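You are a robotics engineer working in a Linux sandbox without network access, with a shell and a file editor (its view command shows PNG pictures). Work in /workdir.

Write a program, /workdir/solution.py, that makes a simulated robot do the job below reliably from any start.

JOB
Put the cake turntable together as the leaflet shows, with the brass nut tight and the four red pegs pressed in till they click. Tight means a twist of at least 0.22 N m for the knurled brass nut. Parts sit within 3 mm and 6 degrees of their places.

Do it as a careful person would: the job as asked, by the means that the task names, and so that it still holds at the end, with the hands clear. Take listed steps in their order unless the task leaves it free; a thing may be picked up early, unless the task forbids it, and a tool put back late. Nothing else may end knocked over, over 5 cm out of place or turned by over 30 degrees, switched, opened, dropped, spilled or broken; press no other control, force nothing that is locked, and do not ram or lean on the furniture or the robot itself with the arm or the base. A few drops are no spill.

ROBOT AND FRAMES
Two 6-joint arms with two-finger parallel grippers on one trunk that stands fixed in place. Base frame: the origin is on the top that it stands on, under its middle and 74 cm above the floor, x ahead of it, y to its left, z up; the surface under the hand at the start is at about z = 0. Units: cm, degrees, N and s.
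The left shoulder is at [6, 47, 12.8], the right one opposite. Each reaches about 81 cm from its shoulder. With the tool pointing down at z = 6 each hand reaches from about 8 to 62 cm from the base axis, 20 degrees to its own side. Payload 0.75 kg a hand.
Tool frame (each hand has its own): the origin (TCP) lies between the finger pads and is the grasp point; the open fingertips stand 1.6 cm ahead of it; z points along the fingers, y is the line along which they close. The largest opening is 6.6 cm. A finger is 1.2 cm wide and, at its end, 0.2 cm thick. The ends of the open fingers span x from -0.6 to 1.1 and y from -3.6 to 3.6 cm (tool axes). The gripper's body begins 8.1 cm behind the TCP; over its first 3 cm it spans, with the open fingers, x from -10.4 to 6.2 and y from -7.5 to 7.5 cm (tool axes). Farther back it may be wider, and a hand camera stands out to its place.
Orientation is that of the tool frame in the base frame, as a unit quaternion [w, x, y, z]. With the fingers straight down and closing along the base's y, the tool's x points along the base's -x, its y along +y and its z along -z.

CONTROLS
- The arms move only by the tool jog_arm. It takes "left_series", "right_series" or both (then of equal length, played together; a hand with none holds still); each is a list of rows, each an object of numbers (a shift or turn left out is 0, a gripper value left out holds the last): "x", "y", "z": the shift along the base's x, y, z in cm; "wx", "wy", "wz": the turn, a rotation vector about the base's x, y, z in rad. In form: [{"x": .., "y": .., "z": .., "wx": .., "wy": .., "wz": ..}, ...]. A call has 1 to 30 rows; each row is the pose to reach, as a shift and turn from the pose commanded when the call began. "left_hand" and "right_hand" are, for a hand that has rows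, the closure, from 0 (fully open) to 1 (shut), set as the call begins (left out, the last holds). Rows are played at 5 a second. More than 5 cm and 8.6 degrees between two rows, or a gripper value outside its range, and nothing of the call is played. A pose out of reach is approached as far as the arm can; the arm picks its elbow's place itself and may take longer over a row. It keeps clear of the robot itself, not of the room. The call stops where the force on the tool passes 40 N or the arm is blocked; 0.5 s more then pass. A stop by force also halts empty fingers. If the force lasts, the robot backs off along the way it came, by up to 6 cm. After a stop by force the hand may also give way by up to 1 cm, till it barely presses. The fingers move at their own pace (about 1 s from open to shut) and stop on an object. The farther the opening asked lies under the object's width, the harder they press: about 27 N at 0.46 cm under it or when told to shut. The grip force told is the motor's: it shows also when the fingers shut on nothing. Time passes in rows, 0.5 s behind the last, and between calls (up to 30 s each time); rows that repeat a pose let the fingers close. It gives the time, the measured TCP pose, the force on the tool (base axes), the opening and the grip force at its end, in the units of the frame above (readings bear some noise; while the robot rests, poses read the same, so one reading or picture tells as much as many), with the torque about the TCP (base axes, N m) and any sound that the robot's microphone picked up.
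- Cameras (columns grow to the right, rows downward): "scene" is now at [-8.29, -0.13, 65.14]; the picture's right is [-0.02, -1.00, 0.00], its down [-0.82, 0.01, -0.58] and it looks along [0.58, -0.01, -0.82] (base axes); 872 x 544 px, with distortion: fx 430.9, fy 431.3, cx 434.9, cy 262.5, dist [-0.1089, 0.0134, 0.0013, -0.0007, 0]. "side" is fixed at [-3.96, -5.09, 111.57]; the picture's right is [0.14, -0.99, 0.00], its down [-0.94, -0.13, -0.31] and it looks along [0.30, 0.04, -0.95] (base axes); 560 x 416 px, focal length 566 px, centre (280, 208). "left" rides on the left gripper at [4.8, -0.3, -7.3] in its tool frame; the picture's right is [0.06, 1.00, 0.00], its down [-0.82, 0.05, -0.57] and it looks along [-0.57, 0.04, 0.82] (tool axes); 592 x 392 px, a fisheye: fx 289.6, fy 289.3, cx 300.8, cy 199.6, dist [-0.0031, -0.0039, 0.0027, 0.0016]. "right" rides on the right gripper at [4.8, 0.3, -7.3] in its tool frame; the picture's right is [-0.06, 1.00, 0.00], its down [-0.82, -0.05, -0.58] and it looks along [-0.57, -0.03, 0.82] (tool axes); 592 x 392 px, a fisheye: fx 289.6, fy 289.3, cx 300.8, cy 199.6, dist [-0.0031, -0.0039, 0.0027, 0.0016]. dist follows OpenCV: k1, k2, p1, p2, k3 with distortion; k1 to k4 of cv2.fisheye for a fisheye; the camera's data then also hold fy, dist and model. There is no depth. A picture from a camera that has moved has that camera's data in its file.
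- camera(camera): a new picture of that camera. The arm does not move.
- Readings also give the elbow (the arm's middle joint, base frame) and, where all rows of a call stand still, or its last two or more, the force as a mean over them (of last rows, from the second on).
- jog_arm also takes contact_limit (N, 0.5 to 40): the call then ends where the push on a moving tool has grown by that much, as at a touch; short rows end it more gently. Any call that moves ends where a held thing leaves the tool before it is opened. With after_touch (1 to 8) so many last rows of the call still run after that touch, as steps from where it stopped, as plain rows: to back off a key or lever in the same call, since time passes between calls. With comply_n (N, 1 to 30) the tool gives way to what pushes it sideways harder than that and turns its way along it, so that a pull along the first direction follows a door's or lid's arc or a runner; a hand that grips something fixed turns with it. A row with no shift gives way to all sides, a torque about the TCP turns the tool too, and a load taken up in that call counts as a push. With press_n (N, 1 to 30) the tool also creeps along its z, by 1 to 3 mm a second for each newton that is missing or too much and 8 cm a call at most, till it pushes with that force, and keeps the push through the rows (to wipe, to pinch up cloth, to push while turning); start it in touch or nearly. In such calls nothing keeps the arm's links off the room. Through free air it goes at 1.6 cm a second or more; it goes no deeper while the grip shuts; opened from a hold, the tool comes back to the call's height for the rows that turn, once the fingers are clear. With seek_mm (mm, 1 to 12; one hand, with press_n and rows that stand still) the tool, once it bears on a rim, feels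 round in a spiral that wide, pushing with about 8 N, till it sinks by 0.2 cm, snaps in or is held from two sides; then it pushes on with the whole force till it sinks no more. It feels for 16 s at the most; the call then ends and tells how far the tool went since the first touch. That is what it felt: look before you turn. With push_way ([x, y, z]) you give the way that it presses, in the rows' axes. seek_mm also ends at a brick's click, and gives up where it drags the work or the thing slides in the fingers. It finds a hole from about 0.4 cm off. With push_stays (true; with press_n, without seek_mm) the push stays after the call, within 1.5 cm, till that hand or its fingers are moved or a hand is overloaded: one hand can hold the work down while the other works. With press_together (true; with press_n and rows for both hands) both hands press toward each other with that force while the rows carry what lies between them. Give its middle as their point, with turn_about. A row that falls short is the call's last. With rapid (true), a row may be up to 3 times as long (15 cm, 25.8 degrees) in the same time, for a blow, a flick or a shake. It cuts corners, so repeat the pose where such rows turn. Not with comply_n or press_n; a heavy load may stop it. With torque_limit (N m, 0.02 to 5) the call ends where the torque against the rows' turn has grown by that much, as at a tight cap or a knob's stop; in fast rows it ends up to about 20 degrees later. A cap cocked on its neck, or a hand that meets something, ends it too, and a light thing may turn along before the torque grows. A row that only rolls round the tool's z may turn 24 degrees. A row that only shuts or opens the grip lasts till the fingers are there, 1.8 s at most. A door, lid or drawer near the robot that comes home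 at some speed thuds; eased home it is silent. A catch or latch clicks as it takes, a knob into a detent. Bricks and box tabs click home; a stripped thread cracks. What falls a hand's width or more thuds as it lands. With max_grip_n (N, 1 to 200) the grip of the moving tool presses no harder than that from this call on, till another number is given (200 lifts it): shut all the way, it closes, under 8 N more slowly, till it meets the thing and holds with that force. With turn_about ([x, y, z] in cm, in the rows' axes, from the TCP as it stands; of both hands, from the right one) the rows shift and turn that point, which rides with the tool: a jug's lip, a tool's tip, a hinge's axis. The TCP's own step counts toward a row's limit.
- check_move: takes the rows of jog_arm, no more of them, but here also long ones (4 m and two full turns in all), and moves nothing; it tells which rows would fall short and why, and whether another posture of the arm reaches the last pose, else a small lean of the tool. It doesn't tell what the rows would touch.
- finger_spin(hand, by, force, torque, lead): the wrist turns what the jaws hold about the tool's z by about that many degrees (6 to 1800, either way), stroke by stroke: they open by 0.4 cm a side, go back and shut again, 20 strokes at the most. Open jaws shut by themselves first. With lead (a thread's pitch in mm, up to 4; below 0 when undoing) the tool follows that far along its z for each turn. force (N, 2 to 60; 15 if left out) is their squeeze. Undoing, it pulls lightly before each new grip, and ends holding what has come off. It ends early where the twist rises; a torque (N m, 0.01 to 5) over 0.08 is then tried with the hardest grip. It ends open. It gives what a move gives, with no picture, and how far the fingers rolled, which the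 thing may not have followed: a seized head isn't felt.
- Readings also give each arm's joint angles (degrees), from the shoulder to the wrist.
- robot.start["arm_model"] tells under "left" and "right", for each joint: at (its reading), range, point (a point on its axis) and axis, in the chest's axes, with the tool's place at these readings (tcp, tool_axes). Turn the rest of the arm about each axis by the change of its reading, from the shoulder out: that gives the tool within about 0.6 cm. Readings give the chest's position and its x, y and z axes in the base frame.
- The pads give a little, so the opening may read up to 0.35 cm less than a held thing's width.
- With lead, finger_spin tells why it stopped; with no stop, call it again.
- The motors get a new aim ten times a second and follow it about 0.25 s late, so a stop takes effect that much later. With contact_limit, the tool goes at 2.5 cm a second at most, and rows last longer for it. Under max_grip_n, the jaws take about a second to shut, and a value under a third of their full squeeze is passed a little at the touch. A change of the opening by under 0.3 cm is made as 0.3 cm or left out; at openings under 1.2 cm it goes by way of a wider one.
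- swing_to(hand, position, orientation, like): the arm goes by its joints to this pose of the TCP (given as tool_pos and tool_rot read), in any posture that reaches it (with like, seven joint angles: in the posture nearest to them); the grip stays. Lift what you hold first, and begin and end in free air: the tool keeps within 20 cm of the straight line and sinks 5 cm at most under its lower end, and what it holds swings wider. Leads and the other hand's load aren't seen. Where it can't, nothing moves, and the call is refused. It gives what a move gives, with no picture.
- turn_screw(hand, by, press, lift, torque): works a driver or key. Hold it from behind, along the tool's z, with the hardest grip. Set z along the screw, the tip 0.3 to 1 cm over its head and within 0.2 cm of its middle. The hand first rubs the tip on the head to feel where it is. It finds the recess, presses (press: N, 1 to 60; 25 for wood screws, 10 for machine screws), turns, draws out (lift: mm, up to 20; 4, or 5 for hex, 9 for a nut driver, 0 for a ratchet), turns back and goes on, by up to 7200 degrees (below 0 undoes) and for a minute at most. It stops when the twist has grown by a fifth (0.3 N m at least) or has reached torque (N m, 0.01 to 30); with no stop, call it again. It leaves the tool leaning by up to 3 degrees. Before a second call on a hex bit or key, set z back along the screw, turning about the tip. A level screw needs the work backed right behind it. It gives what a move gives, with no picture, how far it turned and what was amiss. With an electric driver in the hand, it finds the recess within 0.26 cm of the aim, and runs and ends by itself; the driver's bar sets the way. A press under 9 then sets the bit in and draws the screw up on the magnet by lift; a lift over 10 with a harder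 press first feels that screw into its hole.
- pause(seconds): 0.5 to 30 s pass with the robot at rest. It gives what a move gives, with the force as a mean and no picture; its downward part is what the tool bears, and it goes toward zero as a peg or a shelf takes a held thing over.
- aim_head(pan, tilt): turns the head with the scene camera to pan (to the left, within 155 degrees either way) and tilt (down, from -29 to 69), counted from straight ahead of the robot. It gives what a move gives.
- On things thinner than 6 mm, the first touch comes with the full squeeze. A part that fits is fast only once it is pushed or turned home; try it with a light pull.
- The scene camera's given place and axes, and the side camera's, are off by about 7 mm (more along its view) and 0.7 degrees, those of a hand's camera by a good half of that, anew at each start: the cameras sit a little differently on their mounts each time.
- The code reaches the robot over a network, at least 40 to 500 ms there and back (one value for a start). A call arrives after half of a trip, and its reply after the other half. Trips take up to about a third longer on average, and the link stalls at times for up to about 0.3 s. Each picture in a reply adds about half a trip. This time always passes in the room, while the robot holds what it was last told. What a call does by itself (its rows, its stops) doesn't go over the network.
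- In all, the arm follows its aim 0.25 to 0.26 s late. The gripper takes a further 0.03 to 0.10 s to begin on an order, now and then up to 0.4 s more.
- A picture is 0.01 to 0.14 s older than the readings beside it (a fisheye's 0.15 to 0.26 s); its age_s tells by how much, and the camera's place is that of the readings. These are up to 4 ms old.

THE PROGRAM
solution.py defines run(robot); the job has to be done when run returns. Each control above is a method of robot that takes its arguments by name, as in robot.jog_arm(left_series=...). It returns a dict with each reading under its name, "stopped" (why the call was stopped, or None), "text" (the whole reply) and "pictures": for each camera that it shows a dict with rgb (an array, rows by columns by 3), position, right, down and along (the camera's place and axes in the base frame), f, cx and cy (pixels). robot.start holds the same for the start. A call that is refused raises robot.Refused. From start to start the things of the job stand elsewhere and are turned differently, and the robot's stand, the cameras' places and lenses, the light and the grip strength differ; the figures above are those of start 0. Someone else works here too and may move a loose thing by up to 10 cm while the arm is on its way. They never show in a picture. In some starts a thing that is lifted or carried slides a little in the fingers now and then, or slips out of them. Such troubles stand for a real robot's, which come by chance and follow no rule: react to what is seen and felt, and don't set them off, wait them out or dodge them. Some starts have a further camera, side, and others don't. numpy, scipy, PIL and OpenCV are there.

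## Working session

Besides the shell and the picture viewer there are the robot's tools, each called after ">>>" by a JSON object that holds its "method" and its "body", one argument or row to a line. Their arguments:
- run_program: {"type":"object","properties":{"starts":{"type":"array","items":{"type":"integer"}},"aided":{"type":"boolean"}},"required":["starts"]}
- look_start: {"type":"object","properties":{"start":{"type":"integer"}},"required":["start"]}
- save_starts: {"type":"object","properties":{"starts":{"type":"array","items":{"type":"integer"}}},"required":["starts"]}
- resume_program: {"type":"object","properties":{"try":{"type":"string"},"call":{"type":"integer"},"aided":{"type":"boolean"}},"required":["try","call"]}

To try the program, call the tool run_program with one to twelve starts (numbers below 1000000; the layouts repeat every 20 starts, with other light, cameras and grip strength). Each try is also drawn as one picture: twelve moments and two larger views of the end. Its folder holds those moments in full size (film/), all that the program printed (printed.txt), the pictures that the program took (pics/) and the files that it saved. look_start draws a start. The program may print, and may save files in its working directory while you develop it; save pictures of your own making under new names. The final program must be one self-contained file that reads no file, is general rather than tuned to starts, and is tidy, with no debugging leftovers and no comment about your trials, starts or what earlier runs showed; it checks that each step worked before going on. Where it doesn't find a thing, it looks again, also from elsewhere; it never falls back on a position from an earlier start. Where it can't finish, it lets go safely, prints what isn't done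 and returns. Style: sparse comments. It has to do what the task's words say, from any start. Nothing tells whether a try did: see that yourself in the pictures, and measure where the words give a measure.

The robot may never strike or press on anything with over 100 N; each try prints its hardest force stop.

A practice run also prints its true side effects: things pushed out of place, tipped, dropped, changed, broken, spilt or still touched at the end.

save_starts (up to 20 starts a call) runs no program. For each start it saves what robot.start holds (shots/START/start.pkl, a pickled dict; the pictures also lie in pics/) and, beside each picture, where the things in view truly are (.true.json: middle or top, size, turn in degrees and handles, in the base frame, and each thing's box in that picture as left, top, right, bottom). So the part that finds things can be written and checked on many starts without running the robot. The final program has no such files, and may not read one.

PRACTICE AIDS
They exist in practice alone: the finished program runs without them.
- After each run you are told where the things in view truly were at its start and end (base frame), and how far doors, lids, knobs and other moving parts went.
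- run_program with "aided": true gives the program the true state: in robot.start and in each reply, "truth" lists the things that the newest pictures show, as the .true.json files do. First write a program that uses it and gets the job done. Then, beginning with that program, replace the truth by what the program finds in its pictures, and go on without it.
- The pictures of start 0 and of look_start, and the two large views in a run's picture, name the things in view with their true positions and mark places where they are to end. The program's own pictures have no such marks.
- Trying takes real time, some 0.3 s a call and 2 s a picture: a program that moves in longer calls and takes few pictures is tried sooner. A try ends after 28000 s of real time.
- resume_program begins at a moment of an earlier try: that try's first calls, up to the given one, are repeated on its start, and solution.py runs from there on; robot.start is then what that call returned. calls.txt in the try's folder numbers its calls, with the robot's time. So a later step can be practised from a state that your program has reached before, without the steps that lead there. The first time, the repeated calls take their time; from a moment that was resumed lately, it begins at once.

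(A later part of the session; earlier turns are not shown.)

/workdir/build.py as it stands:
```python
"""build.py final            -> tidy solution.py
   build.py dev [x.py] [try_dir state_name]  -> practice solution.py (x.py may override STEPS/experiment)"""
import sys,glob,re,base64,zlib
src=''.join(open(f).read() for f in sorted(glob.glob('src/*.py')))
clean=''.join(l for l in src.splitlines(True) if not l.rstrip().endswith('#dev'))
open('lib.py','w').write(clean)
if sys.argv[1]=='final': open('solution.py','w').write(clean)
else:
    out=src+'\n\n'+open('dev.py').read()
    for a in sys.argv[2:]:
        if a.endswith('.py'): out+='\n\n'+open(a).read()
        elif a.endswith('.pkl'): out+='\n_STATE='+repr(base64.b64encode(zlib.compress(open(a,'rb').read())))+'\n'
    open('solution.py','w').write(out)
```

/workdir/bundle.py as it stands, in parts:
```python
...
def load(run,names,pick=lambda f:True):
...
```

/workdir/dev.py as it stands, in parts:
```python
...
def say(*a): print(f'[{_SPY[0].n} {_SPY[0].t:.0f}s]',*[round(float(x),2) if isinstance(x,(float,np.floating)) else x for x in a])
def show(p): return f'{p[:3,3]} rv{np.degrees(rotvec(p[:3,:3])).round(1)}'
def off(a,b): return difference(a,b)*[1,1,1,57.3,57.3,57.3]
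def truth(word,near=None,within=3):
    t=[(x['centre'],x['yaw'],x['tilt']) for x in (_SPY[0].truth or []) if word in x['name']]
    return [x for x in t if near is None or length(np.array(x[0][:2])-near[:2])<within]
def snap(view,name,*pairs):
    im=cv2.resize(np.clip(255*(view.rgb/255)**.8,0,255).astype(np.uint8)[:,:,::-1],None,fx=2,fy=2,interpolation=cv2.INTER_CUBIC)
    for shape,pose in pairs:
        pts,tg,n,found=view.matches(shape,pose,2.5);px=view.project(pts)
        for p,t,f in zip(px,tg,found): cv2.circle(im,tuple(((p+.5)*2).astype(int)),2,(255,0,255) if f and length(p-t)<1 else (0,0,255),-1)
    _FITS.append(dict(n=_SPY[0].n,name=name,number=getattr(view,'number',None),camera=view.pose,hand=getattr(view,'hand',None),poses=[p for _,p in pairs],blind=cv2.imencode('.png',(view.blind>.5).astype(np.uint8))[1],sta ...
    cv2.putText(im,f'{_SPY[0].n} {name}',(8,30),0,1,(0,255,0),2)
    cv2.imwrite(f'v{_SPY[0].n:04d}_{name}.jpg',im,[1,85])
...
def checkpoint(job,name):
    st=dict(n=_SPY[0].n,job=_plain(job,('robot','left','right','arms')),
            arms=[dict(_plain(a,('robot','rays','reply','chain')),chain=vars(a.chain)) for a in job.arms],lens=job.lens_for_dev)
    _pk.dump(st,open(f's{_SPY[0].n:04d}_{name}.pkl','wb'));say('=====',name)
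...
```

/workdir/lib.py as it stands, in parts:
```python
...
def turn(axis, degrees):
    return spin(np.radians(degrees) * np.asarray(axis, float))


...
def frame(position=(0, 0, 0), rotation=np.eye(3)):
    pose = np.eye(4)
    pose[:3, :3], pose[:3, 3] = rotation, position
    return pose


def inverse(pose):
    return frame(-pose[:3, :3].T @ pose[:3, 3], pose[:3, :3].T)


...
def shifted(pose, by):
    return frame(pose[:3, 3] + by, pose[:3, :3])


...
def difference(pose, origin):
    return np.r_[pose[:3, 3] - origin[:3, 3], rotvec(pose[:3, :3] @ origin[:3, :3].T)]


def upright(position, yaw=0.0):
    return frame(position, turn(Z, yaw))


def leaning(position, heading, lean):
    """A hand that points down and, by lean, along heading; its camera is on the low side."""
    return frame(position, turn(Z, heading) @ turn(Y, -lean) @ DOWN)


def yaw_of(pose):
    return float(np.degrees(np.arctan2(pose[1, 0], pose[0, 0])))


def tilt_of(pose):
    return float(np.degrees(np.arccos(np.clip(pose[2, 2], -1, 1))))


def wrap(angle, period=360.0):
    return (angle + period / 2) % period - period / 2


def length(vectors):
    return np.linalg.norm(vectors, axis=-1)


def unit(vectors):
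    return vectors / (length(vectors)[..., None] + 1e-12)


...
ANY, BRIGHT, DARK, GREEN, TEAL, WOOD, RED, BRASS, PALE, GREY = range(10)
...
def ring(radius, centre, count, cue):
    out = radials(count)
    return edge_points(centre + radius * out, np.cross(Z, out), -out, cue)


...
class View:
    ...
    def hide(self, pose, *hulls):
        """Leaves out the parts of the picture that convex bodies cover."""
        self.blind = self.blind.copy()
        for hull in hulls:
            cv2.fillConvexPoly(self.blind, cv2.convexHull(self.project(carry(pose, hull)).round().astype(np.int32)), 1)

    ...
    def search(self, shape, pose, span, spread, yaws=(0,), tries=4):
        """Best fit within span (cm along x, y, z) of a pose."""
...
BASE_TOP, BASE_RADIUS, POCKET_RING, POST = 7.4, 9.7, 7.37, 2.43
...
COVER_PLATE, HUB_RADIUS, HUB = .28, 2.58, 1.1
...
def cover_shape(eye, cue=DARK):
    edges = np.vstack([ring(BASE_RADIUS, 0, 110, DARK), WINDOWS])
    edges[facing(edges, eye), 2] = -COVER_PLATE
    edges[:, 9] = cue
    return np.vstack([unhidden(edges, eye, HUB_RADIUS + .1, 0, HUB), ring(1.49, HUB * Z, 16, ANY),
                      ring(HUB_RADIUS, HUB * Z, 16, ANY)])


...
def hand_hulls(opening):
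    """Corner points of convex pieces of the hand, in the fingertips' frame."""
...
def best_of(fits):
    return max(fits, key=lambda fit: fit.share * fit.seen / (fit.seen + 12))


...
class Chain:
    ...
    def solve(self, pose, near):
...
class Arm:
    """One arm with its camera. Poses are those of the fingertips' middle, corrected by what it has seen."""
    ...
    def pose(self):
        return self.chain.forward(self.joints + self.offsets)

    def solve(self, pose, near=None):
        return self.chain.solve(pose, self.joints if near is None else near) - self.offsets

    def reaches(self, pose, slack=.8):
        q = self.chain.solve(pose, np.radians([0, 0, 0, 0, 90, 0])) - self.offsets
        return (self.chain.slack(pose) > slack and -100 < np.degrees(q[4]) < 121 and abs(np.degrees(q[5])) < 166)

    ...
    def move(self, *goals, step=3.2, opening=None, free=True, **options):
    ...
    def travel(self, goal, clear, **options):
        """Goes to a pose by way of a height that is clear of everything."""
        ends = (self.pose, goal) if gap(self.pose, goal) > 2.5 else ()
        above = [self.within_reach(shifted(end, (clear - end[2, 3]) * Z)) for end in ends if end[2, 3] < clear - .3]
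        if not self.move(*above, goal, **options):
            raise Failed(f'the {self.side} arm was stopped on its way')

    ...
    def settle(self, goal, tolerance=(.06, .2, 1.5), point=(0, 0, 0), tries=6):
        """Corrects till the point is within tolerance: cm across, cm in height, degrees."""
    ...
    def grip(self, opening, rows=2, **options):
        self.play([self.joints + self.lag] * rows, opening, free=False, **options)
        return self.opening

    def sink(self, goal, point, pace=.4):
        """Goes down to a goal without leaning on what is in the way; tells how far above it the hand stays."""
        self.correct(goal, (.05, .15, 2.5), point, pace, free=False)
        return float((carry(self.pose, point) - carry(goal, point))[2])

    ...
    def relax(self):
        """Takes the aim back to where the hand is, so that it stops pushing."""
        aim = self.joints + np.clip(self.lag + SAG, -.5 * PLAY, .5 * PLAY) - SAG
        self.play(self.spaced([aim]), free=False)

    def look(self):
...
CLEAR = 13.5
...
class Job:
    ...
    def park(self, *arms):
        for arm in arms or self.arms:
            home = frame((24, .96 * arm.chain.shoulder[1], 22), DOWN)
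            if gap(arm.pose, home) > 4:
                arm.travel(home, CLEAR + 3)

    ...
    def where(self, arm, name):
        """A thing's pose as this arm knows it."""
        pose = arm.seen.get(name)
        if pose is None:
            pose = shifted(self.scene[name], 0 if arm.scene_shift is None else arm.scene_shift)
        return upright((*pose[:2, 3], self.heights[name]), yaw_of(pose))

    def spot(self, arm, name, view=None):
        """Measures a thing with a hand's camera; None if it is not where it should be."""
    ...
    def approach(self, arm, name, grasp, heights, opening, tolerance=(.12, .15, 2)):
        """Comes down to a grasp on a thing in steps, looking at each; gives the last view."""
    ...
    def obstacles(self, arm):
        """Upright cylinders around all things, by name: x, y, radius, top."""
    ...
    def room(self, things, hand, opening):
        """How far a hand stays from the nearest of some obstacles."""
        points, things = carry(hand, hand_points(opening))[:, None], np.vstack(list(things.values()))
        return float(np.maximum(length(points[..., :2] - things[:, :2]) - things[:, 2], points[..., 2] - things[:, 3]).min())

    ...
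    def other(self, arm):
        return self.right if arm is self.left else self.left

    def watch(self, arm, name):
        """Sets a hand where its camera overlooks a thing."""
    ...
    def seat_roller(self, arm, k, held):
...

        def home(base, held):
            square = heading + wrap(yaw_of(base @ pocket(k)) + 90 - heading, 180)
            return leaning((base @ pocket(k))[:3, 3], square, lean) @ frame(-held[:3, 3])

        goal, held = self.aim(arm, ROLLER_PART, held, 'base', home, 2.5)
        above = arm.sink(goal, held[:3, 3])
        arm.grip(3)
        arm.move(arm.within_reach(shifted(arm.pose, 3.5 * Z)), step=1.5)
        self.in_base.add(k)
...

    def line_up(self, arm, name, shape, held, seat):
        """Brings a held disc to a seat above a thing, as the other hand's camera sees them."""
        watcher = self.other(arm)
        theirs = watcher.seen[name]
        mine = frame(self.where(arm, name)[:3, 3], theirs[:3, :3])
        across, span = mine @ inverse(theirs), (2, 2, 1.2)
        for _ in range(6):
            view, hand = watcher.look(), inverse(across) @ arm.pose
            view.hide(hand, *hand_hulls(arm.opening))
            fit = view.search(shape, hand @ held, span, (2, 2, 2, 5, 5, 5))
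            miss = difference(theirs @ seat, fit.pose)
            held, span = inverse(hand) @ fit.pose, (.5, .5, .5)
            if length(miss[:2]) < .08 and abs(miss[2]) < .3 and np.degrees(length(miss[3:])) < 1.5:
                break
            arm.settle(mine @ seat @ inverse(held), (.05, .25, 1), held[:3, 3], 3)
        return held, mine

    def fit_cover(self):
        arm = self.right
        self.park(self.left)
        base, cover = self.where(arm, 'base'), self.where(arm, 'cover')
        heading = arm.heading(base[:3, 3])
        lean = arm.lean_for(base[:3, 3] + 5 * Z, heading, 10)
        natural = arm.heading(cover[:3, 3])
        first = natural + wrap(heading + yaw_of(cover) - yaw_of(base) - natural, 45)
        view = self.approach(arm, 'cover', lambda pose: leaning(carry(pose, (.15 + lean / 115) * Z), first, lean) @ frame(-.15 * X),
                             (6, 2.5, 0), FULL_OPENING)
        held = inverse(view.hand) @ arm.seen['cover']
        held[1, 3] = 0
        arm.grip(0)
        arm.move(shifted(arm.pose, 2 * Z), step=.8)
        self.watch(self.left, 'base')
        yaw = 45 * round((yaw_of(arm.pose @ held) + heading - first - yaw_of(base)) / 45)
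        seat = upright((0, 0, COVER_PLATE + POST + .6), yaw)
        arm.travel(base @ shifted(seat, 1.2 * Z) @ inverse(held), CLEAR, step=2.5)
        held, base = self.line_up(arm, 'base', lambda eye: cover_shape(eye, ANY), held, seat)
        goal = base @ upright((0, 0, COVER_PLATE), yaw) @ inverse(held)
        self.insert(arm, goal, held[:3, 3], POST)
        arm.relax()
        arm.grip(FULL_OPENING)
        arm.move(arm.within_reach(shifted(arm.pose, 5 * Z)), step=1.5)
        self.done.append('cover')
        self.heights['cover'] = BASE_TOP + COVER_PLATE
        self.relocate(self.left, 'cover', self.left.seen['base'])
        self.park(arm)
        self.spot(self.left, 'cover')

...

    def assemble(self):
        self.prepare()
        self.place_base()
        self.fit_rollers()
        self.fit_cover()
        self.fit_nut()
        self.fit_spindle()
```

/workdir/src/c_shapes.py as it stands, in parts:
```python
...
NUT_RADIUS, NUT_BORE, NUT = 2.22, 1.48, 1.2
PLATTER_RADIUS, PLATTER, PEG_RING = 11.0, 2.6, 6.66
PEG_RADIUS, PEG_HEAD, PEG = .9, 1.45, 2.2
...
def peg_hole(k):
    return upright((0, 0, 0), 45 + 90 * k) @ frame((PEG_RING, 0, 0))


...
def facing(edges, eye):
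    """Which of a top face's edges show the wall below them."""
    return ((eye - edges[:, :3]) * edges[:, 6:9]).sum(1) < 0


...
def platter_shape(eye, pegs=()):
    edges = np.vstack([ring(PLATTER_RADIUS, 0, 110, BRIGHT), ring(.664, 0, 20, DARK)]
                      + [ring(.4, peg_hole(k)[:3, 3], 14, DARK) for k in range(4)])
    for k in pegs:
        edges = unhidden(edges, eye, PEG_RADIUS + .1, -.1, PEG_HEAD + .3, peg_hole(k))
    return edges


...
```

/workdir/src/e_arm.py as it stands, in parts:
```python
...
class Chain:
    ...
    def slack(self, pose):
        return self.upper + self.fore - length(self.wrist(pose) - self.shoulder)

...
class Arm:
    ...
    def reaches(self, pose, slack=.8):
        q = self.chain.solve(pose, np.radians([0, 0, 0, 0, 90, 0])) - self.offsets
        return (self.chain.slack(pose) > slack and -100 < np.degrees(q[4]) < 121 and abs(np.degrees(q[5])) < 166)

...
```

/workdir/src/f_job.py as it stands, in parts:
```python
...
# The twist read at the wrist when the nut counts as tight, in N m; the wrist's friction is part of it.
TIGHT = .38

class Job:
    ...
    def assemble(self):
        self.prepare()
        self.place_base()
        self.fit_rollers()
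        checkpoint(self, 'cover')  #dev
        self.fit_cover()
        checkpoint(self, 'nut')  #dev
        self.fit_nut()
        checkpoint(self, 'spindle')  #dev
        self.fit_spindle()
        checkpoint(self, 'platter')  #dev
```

View /workdir/m1.png

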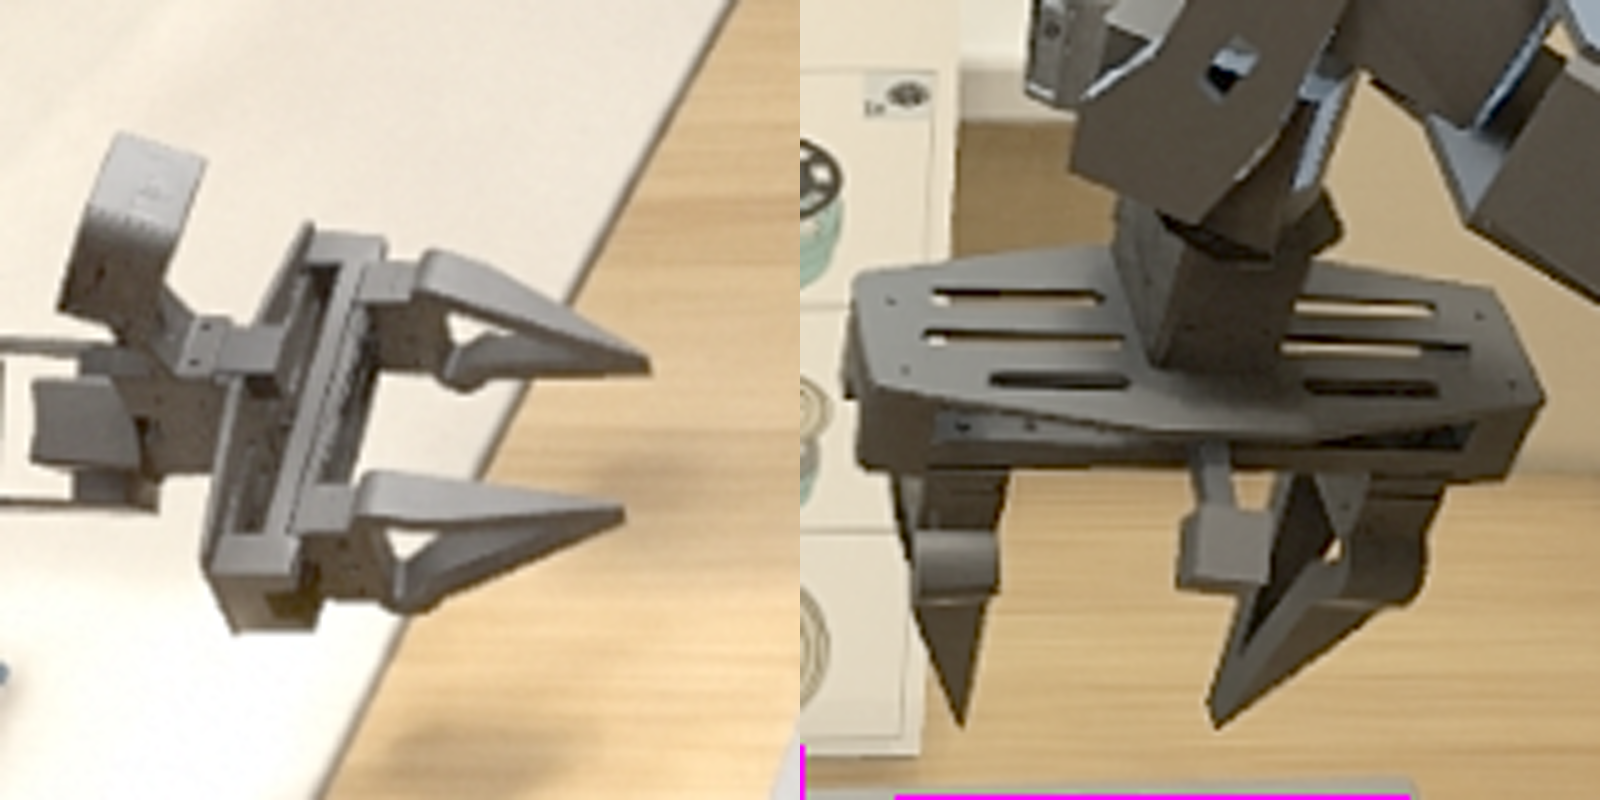

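```bash
cd /workdir && python3 - <<'E'
p='src/c_shapes.py';s=open(p).read()
s=s.replace("PLATTER_RADIUS, PLATTER, PEG_RING = 11.0, 2.6, 6.66","PLATTER_RADIUS, PLATTER, SLAB, PEG_RING, PLATTER_TOP = 11.0, 2.6, .6, 6.66, 11.3")
s=s.replace('''    edges = np.vstack([ring(PLATTER_RADIUS, 0, 110, BRIGHT), ring(.664, 0, 20, DARK)]
                      + [ring(.4, peg_hole(k)[:3, 3], 14, DARK) for k in range(4)])
''','''    rim = ring(PLATTER_RADIUS, 0, 110, BRIGHT)
    rim[facing(rim, eye), 2] = -SLAB
    edges = np.vstack([rim, ring(.664, 0, 20, DARK)] + [ring(.4, peg_hole(k)[:3, 3], 14, DARK) for k in range(4)])
''')
open(p,'w').write(s)
p='src/f_job.py';s=open(p).read()
s=s.replace('''    def assemble(self):''','''    def rim_grasp(self, centre, heading, pitch):
        """The hand with one finger above and one below the platter's rim."""
        return leaning(centre + turn(Z, heading) @ (-8.7, 0, -.15), heading, 90 - pitch) @ upright((0, 0, 0), 90)

    def fit_platter(self):
        arm, watcher = self.arms
        self.park(arm)
        self.watch(watcher, 'cover')
        platter, cover = self.where(arm, 'platter'), self.where(arm, 'cover')
        swing = wrap(yaw_of(cover) - yaw_of(platter), 45)
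        things = self.obstacles(arm)
        del things['platter']

        def merit(heading):
            pick = self.rim_grasp(platter[:3, 3], heading, 30)
            place = self.rim_grasp(np.r_[cover[:2, 3], PLATTER_TOP], heading + swing, 0)
            rooms = self.room(things, pick, 3.6), self.room({'': things['stand'] + things['rack']}, place, 3)
            return min(*rooms, 2.5) - abs(heading + 80) / 100 - 9 * (not (arm.reaches(pick) and arm.reaches(place)))

        heading = max(range(-130, -9, 10), key=merit)
        say('heading', heading, merit(heading), swing)  #dev
        self.approach(arm, 'platter', lambda pose: self.rim_grasp(pose[:3, 3], heading, 30) @ frame(-3.5 * Z), (8, 3, 0), 3.6, (.2, .15, 1.5))
        platter = arm.seen['platter']
        grasp = self.rim_grasp(platter[:3, 3], heading, 30)
        arm.move(grasp, step=1)
        arm.settle(grasp, (.15, .2, 2), tries=3)
        self.spot(arm, 'platter')  #dev
        checkpoint(self, 'platterpinch')  #dev
        arm.grip(0)
        say('width', arm.opening, arm.force)  #dev
        level = self.rim_grasp(platter[:3, 3] + 8 * Z, heading, 0)
        arm.move(level, step=1)
        arm.look()  #dev
        say('lifted', arm.opening, arm.force, off(level, arm.pose), truth('platter'))  #dev
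        held = inverse(level) @ shifted(platter, 8.15 * Z)
        yaw = 45 * round((yaw_of(platter) + swing - yaw_of(cover)) / 45)
        seat = upright((0, 0, PLATTER_TOP - self.heights['cover']), yaw)
        arm.travel(cover @ shifted(seat, 4.5 * Z) @ inverse(held), CLEAR, step=2)
        self.kept = held, seat  #dev
        checkpoint(self, 'platterover')  #dev
        held, cover = self.line_up(arm, 'cover', platter_shape, held, shifted(seat, 1.2 * Z))
        say(truth('platter'), truth('base'))  #dev

    def assemble(self):''')
open(p,'w').write(s)
E
python3 build.py final && cat > t_pl.py <<'E'
import pickle
from lib import *
np.set_printoptions(precision=0,suppress=True,linewidth=200)
st=pickle.load(open('shots/5/start.pkl','rb'))
class R: start=st
a=Arm(R,'left');j=Job.__new__(Job)
print(a.chain.hand)
for h in(-120,-100,-80,-60,-40,-20):
    q=np.radians([0,0,0,0,90,0]);out=[]
    for c,p in(((41,33,4),30),((41,33,12),0),((40,6,16),0),((40,6,11.3),0)):
        g=j.rim_grasp(np.array(c,float),h,p);q=a.chain.solve(g,q);out.append(np.degrees(q))
    print(h,*out)
E
python3 t_pl.py
```

```text
19.97269385936709
-120 [  12.   53.   71.  -41.  102. -129.] [  14.   59.   64.  -62.  125. -137.] [ -17.   54.   65.  -83.  102. -150.] [ -17.   59.   66.  -82.  101. -144.]
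-100 [  18.   41.   94.  -50.   86. -129.] [  22.   47.   90.  -66.  111. -129.] [ -16.   38.   96.  -94.   86. -135.] [ -16.   45.   96.  -95.   86. -129.]
-80 [  23.   30.  115.  -62.   73. -126.] [  28.   36.  113.  -74.   99. -120.] [ -22.   26.  119. -117.   72. -121.] [ -22.   34.  119. -119.   77. -113.]
-60 [  24.   19.  135.  -81.   61. -119.] [  32.   26.  136.  -88.   91. -108.] [ -39.   17.  133. -156.   63. -101.] [ -39.   29.  134. -158.   73.  -97.]
-40 [  13.    9.  153. -115.   50. -109.] [  24.   19.  156. -116.   88.  -95.] [-64.  18. 132. -27. -63. 103.] [-64.  29. 133. -25. -73.  98.]
-20 [-29.   3. 160. -11. -43.  94.] [-32.  19. 166. -12. -94.  89.] [-80.  27. 117. -65. -73. 122.] [-80.  35. 117. -63. -77. 114.]
```

```bash
cd /workdir && python3 - <<'E'
p='src/e_arm.py';s=open(p).read()
s=s.replace("return (self.chain.slack(pose) > slack and -100 < np.degrees(q[4]) < 121 and abs(np.degrees(q[5])) < 166)","return self.chain.slack(pose) > slack and 20 < np.degrees(q[4]) < 121 and abs(np.degrees(q[5])) < 166")
open(p,'w').write(s)
p='src/f_job.py';s=open(p).read()
s=s.replace("abs(heading + 80) / 100 - 9 * (not (arm.reaches(pick) and arm.reaches(place)))","abs(heading + 85) / 100 - 9 * (not (arm.reaches(pick) and arm.reaches(place)))")
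s=s.replace("heading = max(range(-130, -9, 10), key=merit)","heading = max(range(-125, -44, 10), key=merit)")
s=s.replace("        checkpoint(self, 'platter')  #dev\n","        checkpoint(self, 'platter')  #dev\n        self.fit_platter()\n")
s=s.replace("TIGHT = .38","TIGHT = .43")
open(p,'w').write(s)
E
cat > x2.py <<'E'
def experiment(job):
    job.fit_platter()
E
python3 build.py dev x2.py runs/015_start5/s0315_platter.pkl
```

```text
(no output)
```

>>> {"method": "resume_program", "body": {
  "try": "015_start5",
  "call": 315,
  "aided": true
}}

```text
start 5: the program ran to its end; ended at 602 s after 16 calls; force stops 0; side effects: tt platter is still touched; picture: runs/016_start5/film.png
truly, at the start (base frame, cm): turntable base middle [42.2, 3.0, 5.7], turned -90.0 degrees; roller middle [25.0, -4.0, 3.5], turned 0.0 degrees; roller middle [25.0, -8.7, 3.5], turned 0.0 degrees; roller middle [25.0, -13.4, 3.5], turned 0.0 degrees; roller middle [25.0, -18.1, 3.5], turned 0.0 degrees; roller middle [25.0, -22.8, 3.5], turned 0.0 degrees; roller middle [25.0, -27.5, 3.5], turned 0.0 degrees; roller middle [25.0, -32.2, 3.5], turned 0.0 degrees; roller middle [25.0, -36.9, 3.5], turned 0.0 degrees; roller cover middle [42.4, -27.0, 2.1], turned -80.0 degrees; steel spindle middle [24.2, 17.8, 3.7], turned -90.0 degrees; turntable platter middle [41.4, 33.0, 2.7], turned -90.0 degrees; knurled brass nut middle [25.4, 8.5, 2.0], turned -90.0 degrees; stop peg middle [24.2, 36.2, 3.4], turned -90.0 degrees; stop peg middle [24.2, 31.6, 3.4], turned -90.0 degrees; stop peg middle [24.2, 27.0, 3.4], turned -90.0 degrees
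truly, at the end (base frame, cm): turntable base middle [40.0, 6.0, 5.7], turned -81.0 degrees; roller middle [47.1, 7.1, 7.1], turned 9.0 degrees; roller middle [38.8, 13.3, 7.1], turned 99.0 degrees; roller middle [34.1, 10.1, 7.1], turned -36.0 degrees; roller middle [45.9, 1.7, 7.1], turned -36.0 degrees; roller middle [32.8, 4.8, 7.1], turned 10.0 degrees; roller middle [41.2, -1.2, 7.1], turned -81.0 degrees; roller middle [35.7, 0.1, 7.1], turned 54.0 degrees; roller cover middle [39.9, 5.9, 8.1], turned -35.0 degrees; steel spindle middle [39.9, 5.9, 9.3], turned -95.0 degrees; turntable platter middle [42.1, 17.2, 12.3], turned -98.0 degrees; knurled brass nut middle [40.0, 6.0, 9.4], turned -116.0 degrees; stop peg middle [24.2, 36.2, 3.4], turned -90.0 degrees; stop peg middle [24.2, 31.6, 3.4], turned -90.0 degrees; stop peg middle [24.2, 27.0, 3.4], turned -90.0 degrees; stop peg middle [24.2, 22.4, 3.4], turned -90.0 degrees
[318 574s] right cover [39.7   6.84  7.69] rv[-0.   0.1 10. ] 322 0.85 [-0.  -0.2 -0.1  2.4 -0.6 -1.3]
[318 574s] heading -85 2.5 9.67
[321 583s] left platter [41.4  33.29  3.97] rv[-0.  -0.   0.9] 137 0.98 [ 0.  -0.  -0.4  0.8  0.5 -0.9]
[322 586s] miss [ 0.35  0.27  0.16  0.8  -0.29  0.24]
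[323 586s] left platter [41.44 33.32  3.99] rv[-0.1  0.   0.9] 131 0.95 [ 0.  -0.2 -0.4  0.9  0.4 -1. ]
[324 589s] miss [ 0.07 -0.06  0.03 -0.09 -0.08  0.02]
[325 589s] left platter [41.52 33.37  4.  ] rv[-0.1  0.   0.8] 136 0.92 [ 0.  -0.2 -0.4  0.9  0.3 -1. ]
[327 591s] left platter [41.55 33.42  4.03] rv[-0.1  0.   0.9] 129 0.9 [ 0.  -0.2 -0.4  0.9  0.3 -1. ]
[327 591s] ===== platterpinch
[328 594s] width 1.63 [-0.9  1.5  3.1]
[330 597s] lifted 0.88 [-4.6 -2.9 -0.3] [-0.22  0.05  0.25 -0.71 -0.22  0.01] [([41.7, 32.7, 9.3], -90.0, 8)]
   # 331 jog_arm stopped in row 15 (left hand): the arm was blocked; the commanded pose is now the measured one ['stopped in row 15 (left hand): the arm was blocked; the commanded pose is now the measured one']
Traceback (most recent call last):
  File "solution.py", line 1466, in run
    _JOB[0]=job;experiment(job)
                ~~~~~~~~~~^^^^^
  File "solution.py", line 1472, in experiment
    job.fit_platter()
    ~~~~~~~~~~~~~~~^^
  File "solution.py", line 1395, in fit_platter
    arm.travel(cover @ shifted(seat, 4.5 * Z) @ inverse(held), CLEAR, step=2)
    ~~~~~~~~~~^^^^^^^^^^^^^^^^^^^^^^^^^^^^^^^^^^^^^^^^^^^^^^^^^^^^^^^^^^^^^^^
  File "solution.py", line 760, in travel
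    raise Failed(f'the {self.side} arm was stopped on its way')
<run_path>.Failed: the left arm was stopped on its way
```

View /workdir/runs/016_start5/film.png

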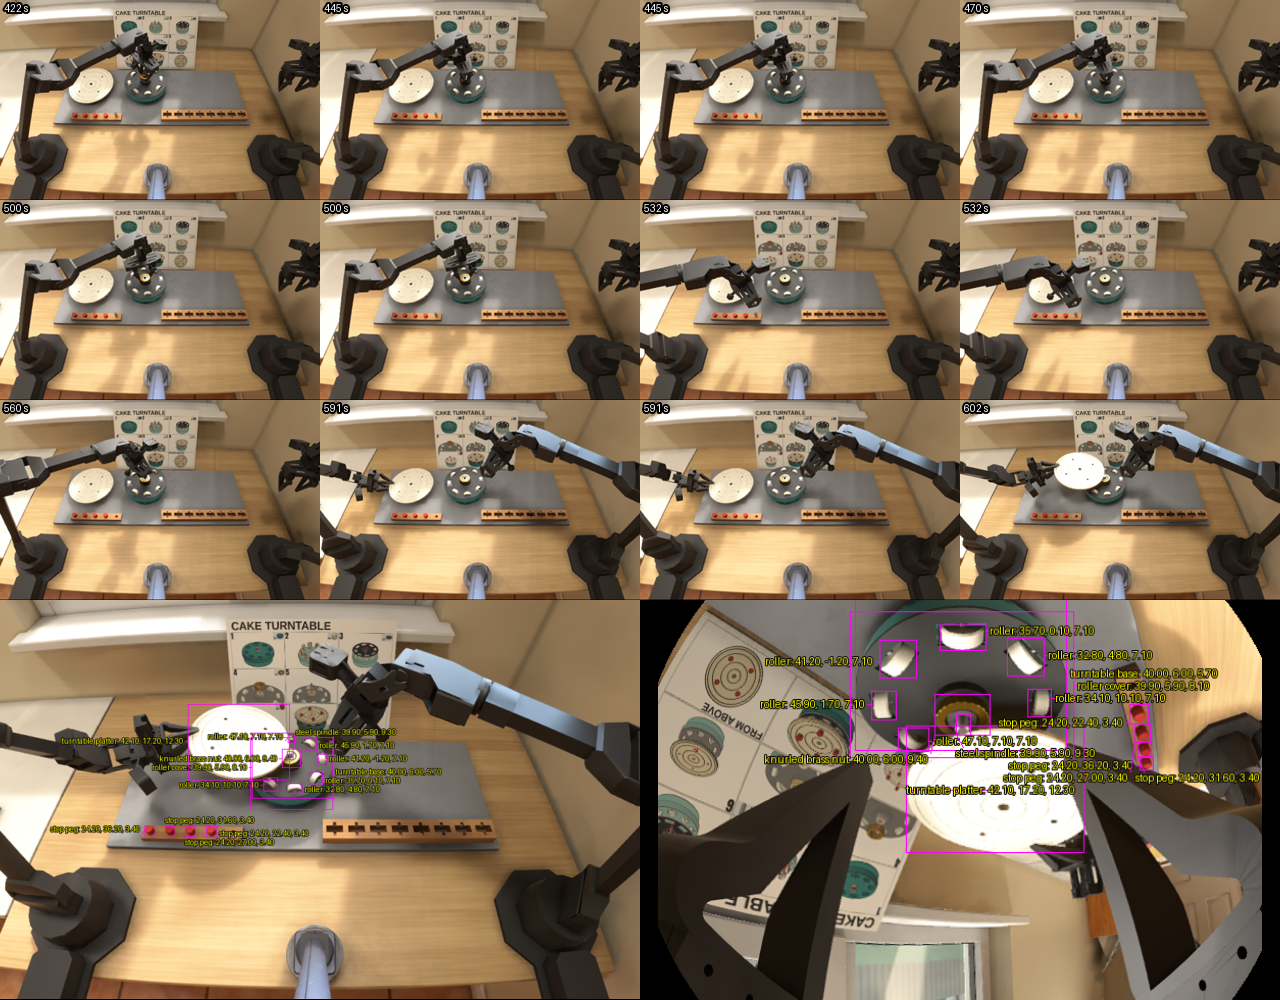

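```bash
cd /workdir && python3 - <<'E'
import pickle,numpy as np,glob,cv2
np.set_printoptions(precision=2,suppress=True,linewidth=220)
L=pickle.load(open('runs/016_start5/log.pkl','rb'))
for e in L[-6:]:
    r=e['r']
    if e['name']!='camera':
        s=e['kw']['left_series']
        print(e['n'],len(s),r['time'],np.array(r['left_tool_pos']),np.array(r['left_joint angles']),r['left_opening'],r['left_grasp_force'],np.array(r['left_contact_force']),r['left_wrist_torque'])
    t=[x for x in r.get('truth') or [] if 'platter' in x['name']]
    print('   ',t)
fs=sorted(glob.glob('runs/016_start5/pics/*.png'))[-2:]
ims=[cv2.resize(cv2.imread(f),(888,588),interpolation=cv2.INTER_CUBIC) for f in fs]
cv2.imwrite('m1.png',np.hstack(ims))
E
```

```text
326 6 591.3 [40.3  43.26  4.59] [-22.5  22.3   0.  120.1  59.   75.9 125.9] 3.59 0.1 [2.  1.5 3.9] [-0.15, 0.08, -0.25]
    [{'name': 'turntable platter', 'centre': [41.4, 33.0, 2.7], 'size': [22.0, 22.0, 2.6], 'yaw': -90.0, 'tilt': 0, 'foot_top_z': [1.4, 4.0]}]
    [{'name': 'turntable platter', 'centre': [41.4, 33.0, 2.7], 'size': [22.0, 22.0, 2.6], 'yaw': -90.0, 'tilt': 0, 'foot_top_z': [1.4, 4.0]}]
328 2 593.7 [40.25 43.26  4.44] [-22.5  22.5   0.  120.2  59.   75.9 126.1] 1.63 22.9 [-0.9  1.5  3.1] [-0.28, 0.03, -0.08]
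    [{'name': 'turntable platter', 'centre': [41.4, 32.8, 2.8], 'size': [22.0, 22.0, 2.6], 'yaw': -90.0, 'tilt': 1, 'foot_top_z': [1.3, 4.4]}]
329 13 597.2 [40.56 43.49 11.54] [-26.7  28.3   0.  117.3  72.4 101.4 122. ] 0.88 22.7 [-4.6 -2.9 -0.3] [0.77, 0.12, 0.02]
    [{'name': 'turntable platter', 'centre': [41.7, 32.7, 9.3], 'size': [22.0, 22.0, 2.6], 'yaw': -90.0, 'tilt': 8, 'foot_top_z': [6.5, 12.1]}]
    [{'name': 'turntable platter', 'centre': [41.7, 32.7, 9.3], 'size': [22.0, 22.0, 2.6], 'yaw': -90.0, 'tilt': 8, 'foot_top_z': [6.5, 12.1]}]
331 17 601.6 [42.07 27.25 15.28] [  2.7  12.7   0.  135.3 112.1  76.5 117. ] 1.01 23.0 [ 1.6 -0.8 -0.1] [0.52, 0.06, 0.27]
    [{'name': 'turntable platter', 'centre': [42.2, 17.2, 12.3], 'size': [22.0, 22.0, 2.6], 'yaw': -98.0, 'tilt': 13, 'foot_top_z': [8.3, 16.3]}]
```

View /workdir/m1.png

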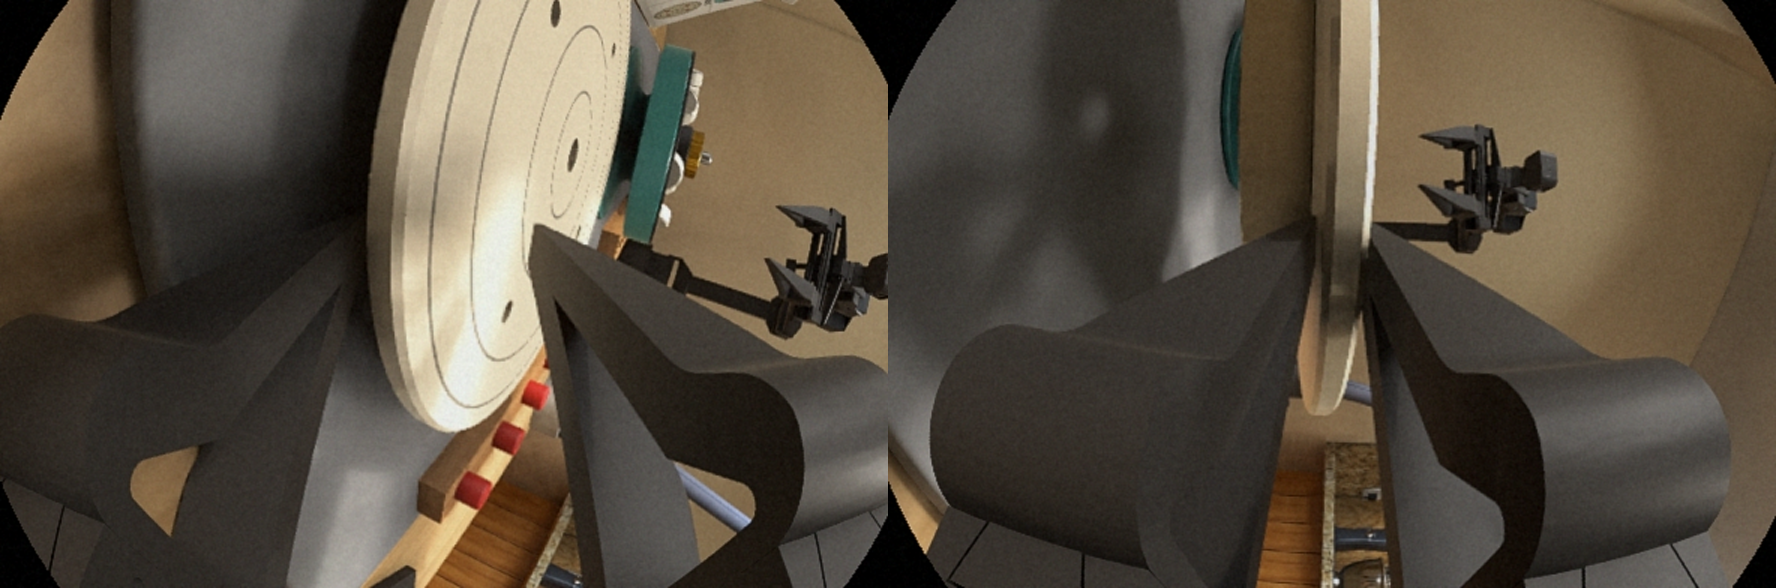

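```bash
cd /workdir && python3 - <<'E'
p='src/f_job.py';s=open(p).read()
a=s.index("    def line_up(");b=s.index("    def fit_cover(")
s=s[:a]+'''    def line_up(self, arm, name, shape, holds, home, hover):
        """Brings a held disc over its place on a thing, as the other hand's camera sees them; gives goal and hold."""
        watcher = self.other(arm)
        theirs = watcher.seen[name]
        mine = frame(self.where(arm, name)[:3, 3], theirs[:3, :3])
        span = (2, 2, 1.2)
        for _ in range(8):
            view, hand = watcher.look(), theirs @ inverse(mine) @ arm.pose
            view.hide(hand, *hand_hulls(arm.opening))
            fit = best_of(view.search(shape, hand @ held, span, (2, 2, 2, 5, 5, 5)) for held in holds)
            snap(view, 'lineup', (shape, fit.pose))  #dev
            held = inverse(hand) @ fit.pose
            holds, span, goal = [held], (.5, .5, .5), home(mine, held)
            miss = difference(shifted(goal, hover * Z) @ held, arm.pose @ held)
            say('line up', miss * [1, 1, 1, 57.3, 57.3, 57.3], fit.seen, fit.share, 'held', show(held), tilt_of(fit.pose), arm.opening, truth('platter'))  #dev
            if length(miss[:2]) < .08 and abs(miss[2]) < .3 and np.degrees(length(miss[3:])) < 1.5:
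                break
            if miss[2] < -2:
                arm.move(shifted(goal, max(-miss[2] - 3, 0) * Z + (hover + 1) * Z), step=1)
            else:
                arm.settle(shifted(goal, hover * Z), (.05, .25, 1), held[:3, 3], 3)
        return goal, held

'''+s[b:]
s=s.replace('''        seat = upright((0, 0, COVER_PLATE + POST + .6), yaw)
        arm.travel(base @ shifted(seat, 1.2 * Z) @ inverse(held), CLEAR, step=2.5)
        held, base = self.line_up(arm, 'base', lambda eye: cover_shape(eye, ANY), held, seat)
        checkpoint(self, 'coverdown')  #dev
        goal = base @ upright((0, 0, COVER_PLATE), yaw) @ inverse(held)
''','''
        def home(base, held):
            return base @ upright(COVER_PLATE * Z, yaw) @ inverse(held)

        arm.travel(shifted(home(base, held), (POST + 1.8) * Z), CLEAR, step=2.5)
        goal, held = self.line_up(arm, 'base', lambda eye: cover_shape(eye, ANY), [held], home, POST + .6)
        checkpoint(self, 'coverdown')  #dev
''')
a=s.index("        heading = max(range(-125");b=s.index("    def assemble(")
s=s[:a]+'''        heading = max(range(-125, -44, 10), key=merit)
        say('heading', heading, merit(heading), swing)  #dev
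        self.approach(arm, 'platter', lambda pose: self.rim_grasp(pose[:3, 3], heading, 30) @ frame(-4 * Z), (8, 3, 0), 4, (.2, .15, 1.5))
        platter = arm.seen['platter']
        grasp = self.rim_grasp(platter[:3, 3], heading, 30)
        arm.move(grasp, step=1)
        arm.settle(grasp, (.15, .2, 2), tries=3)
        checkpoint(self, 'platterpinch')  #dev
        arm.grip(0)
        say('width', arm.opening, arm.force)  #dev
        arm.move(*[self.rim_grasp(platter[:3, 3] + up * Z, heading, pitch) for up, pitch in ((8, 0), (14, -6))], step=1)
        arm.look()  #dev
        say('lifted', arm.opening, arm.force, truth('platter'))  #dev
        level = inverse(self.rim_grasp(np.zeros(3), heading, 0)) @ upright(turn(Z, heading) @ (.45, 0, .3), yaw_of(platter))
        holds = [frame(rotation=turn(X, droop)) @ level for droop in (8, 3, 13)]
        yaw = 45 * round((yaw_of(platter) + swing - yaw_of(cover)) / 45)

        def home(cover, held):
            seat = cover @ upright((PLATTER_TOP - self.heights['cover']) * Z, yaw)
            hand = seat @ inverse(held)
            excess = max(np.degrees(np.arcsin(hand[2, 2])) - 6, 0)
            return frame(seat[:3, 3], turn(unit(np.cross(Z, hand[:3, 2])), excess) @ seat[:3, :3]) @ inverse(held)

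        arm.travel(shifted(home(cover, holds[0]), 7 * Z), CLEAR, step=1.6)
        checkpoint(self, 'platterover')  #dev
        goal, held = self.line_up(arm, 'cover', platter_shape, holds, home, 1.5)
        self.kept = goal, held  #dev
        checkpoint(self, 'platterdown')  #dev
        say('sunk', arm.sink(shifted(goal, -.1 * Z), held[:3, 3], .25), arm.force)  #dev
        view = watcher.look()  #dev
        fit = view.search(platter_shape, arm.pose @ held, (1.5, 1.5, 1), (2, 2, 2, 5, 5, 5))  #dev
        snap(view, 'down', (platter_shape, fit.pose))  #dev
        say(off(fit.pose, watcher.seen['cover']), fit.share, truth('platter'), truth('base'))  #dev
        arm.relax()
        arm.grip(2.6)
        arm.move(arm.pose @ frame(-4.5 * Z), step=1)
        self.park(arm)
        view = watcher.look()  #dev
        fit = view.search(platter_shape, fit.pose, (1.5, 1.5, 1), (2, 2, 2, 5, 5, 5))  #dev
        snap(view, 'down', (platter_shape, fit.pose))  #dev
        say(off(fit.pose, watcher.seen['cover']), fit.share, truth('platter'), truth('base'))  #dev

'''+s[b:]
s=s.replace("turn(Z, heading) @ (-8.7, 0, -.15)","turn(Z, heading) @ (-8, 0, -.15)").replace("self.room(things, pick, 3.6)","self.room(things, pick, 4)")
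open(p,'w').write(s)
E
python3 build.py final && python3 - <<'E'
from lib import *
np.set_printoptions(precision=2,suppress=True)
j=Job.__new__(Job)
hand=j.rim_grasp(np.zeros(3),-90,0)
level=inverse(hand)@upright(turn(Z,-90)@(.45,0,.3),0)
print(hand[:3,3],(hand@level)[:3,3],(hand@frame(rotation=turn(X,8))@level)[:3,3])
E
python3 build.py dev x2.py runs/015_start5/s0315_platter.pkl
```

```text
[-0.    8.   -0.15] [ 0.   -0.45  0.3 ] [-0.   -0.43 -0.88]
```

>>> {"method": "resume_program", "body": {
  "try": "015_start5",
  "call": 315,
  "aided": true
}}

```text
start 5: the program ran to its end; ended at 640 s after 40 calls; force stops 0; side effects: none; picture: runs/017_start5/film.png
truly, at the start (base frame, cm): turntable base middle [42.2, 3.0, 5.7], turned -90.0 degrees; roller middle [25.0, -4.0, 3.5], turned 0.0 degrees; roller middle [25.0, -8.7, 3.5], turned 0.0 degrees; roller middle [25.0, -13.4, 3.5], turned 0.0 degrees; roller middle [25.0, -18.1, 3.5], turned 0.0 degrees; roller middle [25.0, -22.8, 3.5], turned 0.0 degrees; roller middle [25.0, -27.5, 3.5], turned 0.0 degrees; roller middle [25.0, -32.2, 3.5], turned 0.0 degrees; roller middle [25.0, -36.9, 3.5], turned 0.0 degrees; roller cover middle [42.4, -27.0, 2.1], turned -80.0 degrees; steel spindle middle [24.2, 17.8, 3.7], turned -90.0 degrees; turntable platter middle [41.4, 33.0, 2.7], turned -90.0 degrees; knurled brass nut middle [25.4, 8.5, 2.0], turned -90.0 degrees; stop peg middle [24.2, 36.2, 3.4], turned -90.0 degrees; stop peg middle [24.2, 31.6, 3.4], turned -90.0 degrees; stop peg middle [24.2, 27.0, 3.4], turned -90.0 degrees
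truly, at the end (base frame, cm): turntable base middle [40.0, 6.0, 5.7], turned -81.0 degrees; roller middle [47.1, 7.1, 7.1], turned 9.0 degrees; roller middle [44.2, 11.9, 7.1], turned 55.0 degrees; roller middle [38.8, 13.3, 7.1], turned 100.0 degrees; roller middle [34.1, 10.2, 7.1], turned -36.0 degrees; roller middle [45.9, 1.7, 7.1], turned -36.0 degrees; roller middle [32.8, 4.8, 7.1], turned 10.0 degrees; roller middle [41.2, -1.2, 7.1], turned -81.0 degrees; roller middle [35.7, 0.1, 7.1], turned 54.0 degrees; roller cover middle [39.9, 5.9, 8.1], turned -35.0 degrees; steel spindle middle [39.9, 6.0, 9.3], turned -94.0 degrees; turntable platter middle [39.9, 6.1, 9.9], turned -80.0 degrees; knurled brass nut middle [40.0, 6.0, 9.4], turned -116.0 degrees; stop peg middle [24.2, 36.2, 3.4], turned -90.0 degrees; stop peg middle [24.2, 31.6, 3.4], turned -90.0 degrees; stop peg middle [24.2, 27.0, 3.4], turned -90.0 degrees
[318 574s] right cover [39.7   6.81  7.69] rv[-0.   0.1 10. ] 322 0.86 [-0.  -0.2 -0.1  2.4 -0.5 -1.3]
[318 574s] heading -85 2.5 9.67
[321 583s] left platter [41.38 33.26  3.97] rv[-0.  -0.   0.7] 140 0.98 [ 0.  -0.  -0.4  0.8  0.5 -1. ]
[322 586s] miss [ 0.25  0.17  0.06  0.52 -0.09  0.36]
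[323 586s] left platter [41.45 33.34  3.99] rv[-0.1  0.   1. ] 132 0.95 [ 0.  -0.2 -0.4  0.9  0.4 -1. ]
[324 589s] miss [ 0.08  0.   -0.02 -0.1  -0.01 -0.07]
[325 589s] left platter [41.58 33.41  4.02] rv[-0.1  0.   1.2] 139 0.94 [ 0.  -0.1 -0.5  0.9  0.3 -1.1]
[326 591s] ===== platterpinch
[327 593s] width 1.87 [-1.3  1.7  3.6]
[329 598s] lifted 0.84 [ -0.8  -0.8 -10.1] [([41.9, 32.6, 16.7], -90.0, 1)]
[330 603s] ===== platterover
[331 603s] line up [ 0.12  0.54 -4.61 -1.32  0.77  0.53] 127 0.86 held [-0.05 -0.83  8.65] rv[-84.   -3.5  -2.9] 1.44 0.84 [([40.0, 5.6, 16.0], -81.0, 1)]
[333 606s] line up [ 0.06 -0.15 -2.65 -0.04 -0.16  0.25] 139 0.82 held [-0.03 -0.84  8.65] rv[-83.8  -3.4  -2.8] 0.35 0.86 [([40.0, 6.3, 14.0], -81.0, 1)]
[335 608s] line up [-0.04 -0.06 -1.11  0.4   0.08  0.02] 152 0.87 held [-0.01 -0.86  8.6 ] rv[-83.9  -3.7  -3. ] 0.38 0.86 [([40.1, 6.2, 12.5], -81.0, 1)]
[339 613s] line up [0.16 0.09 0.07 1.27 0.1  0.84] 156 0.87 held [-0.03 -0.88  8.57] rv[-83.6  -3.8  -3.4] 0.97 0.86 [([39.9, 6.0, 11.3], -81.0, 1)]
[343 618s] line up [-0.13  0.02  0.06  1.34  0.98 -0.08] 158 0.87 held [-0.05 -0.93  8.56] rv[-83.4  -3.6  -3.2] 1.16 0.86 [([40.2, 6.1, 11.4], -81.0, 1)]
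[347 622s] line up [-0.05 -0.01  0.13  0.36  0.49  0.55] 162 0.83 held [-0.04 -1.11  8.58] rv[-82.2  -3.7  -3.1] 1.31 0.88 [([40.1, 6.2, 11.3], -81.0, 1)]
[347 622s] ===== platterdown
[348 625s] sunk 0.62 [ 1.6 -2.3 -8.5]
[349 625s] [-0.02 -0.    4.26  2.34  0.55 -1.06] 0.84 [([40.0, 6.1, 10.6], -82.0, 2)] [([40.0, 6.0, 5.7], -81.0, 0)]
[355 639s] [-0.06 -0.05  3.6   0.26 -0.07  0.25] 0.86 [([39.9, 6.1, 9.9], -80.0, 0)] [([40.0, 6.0, 5.7], -81.0, 0)]
```

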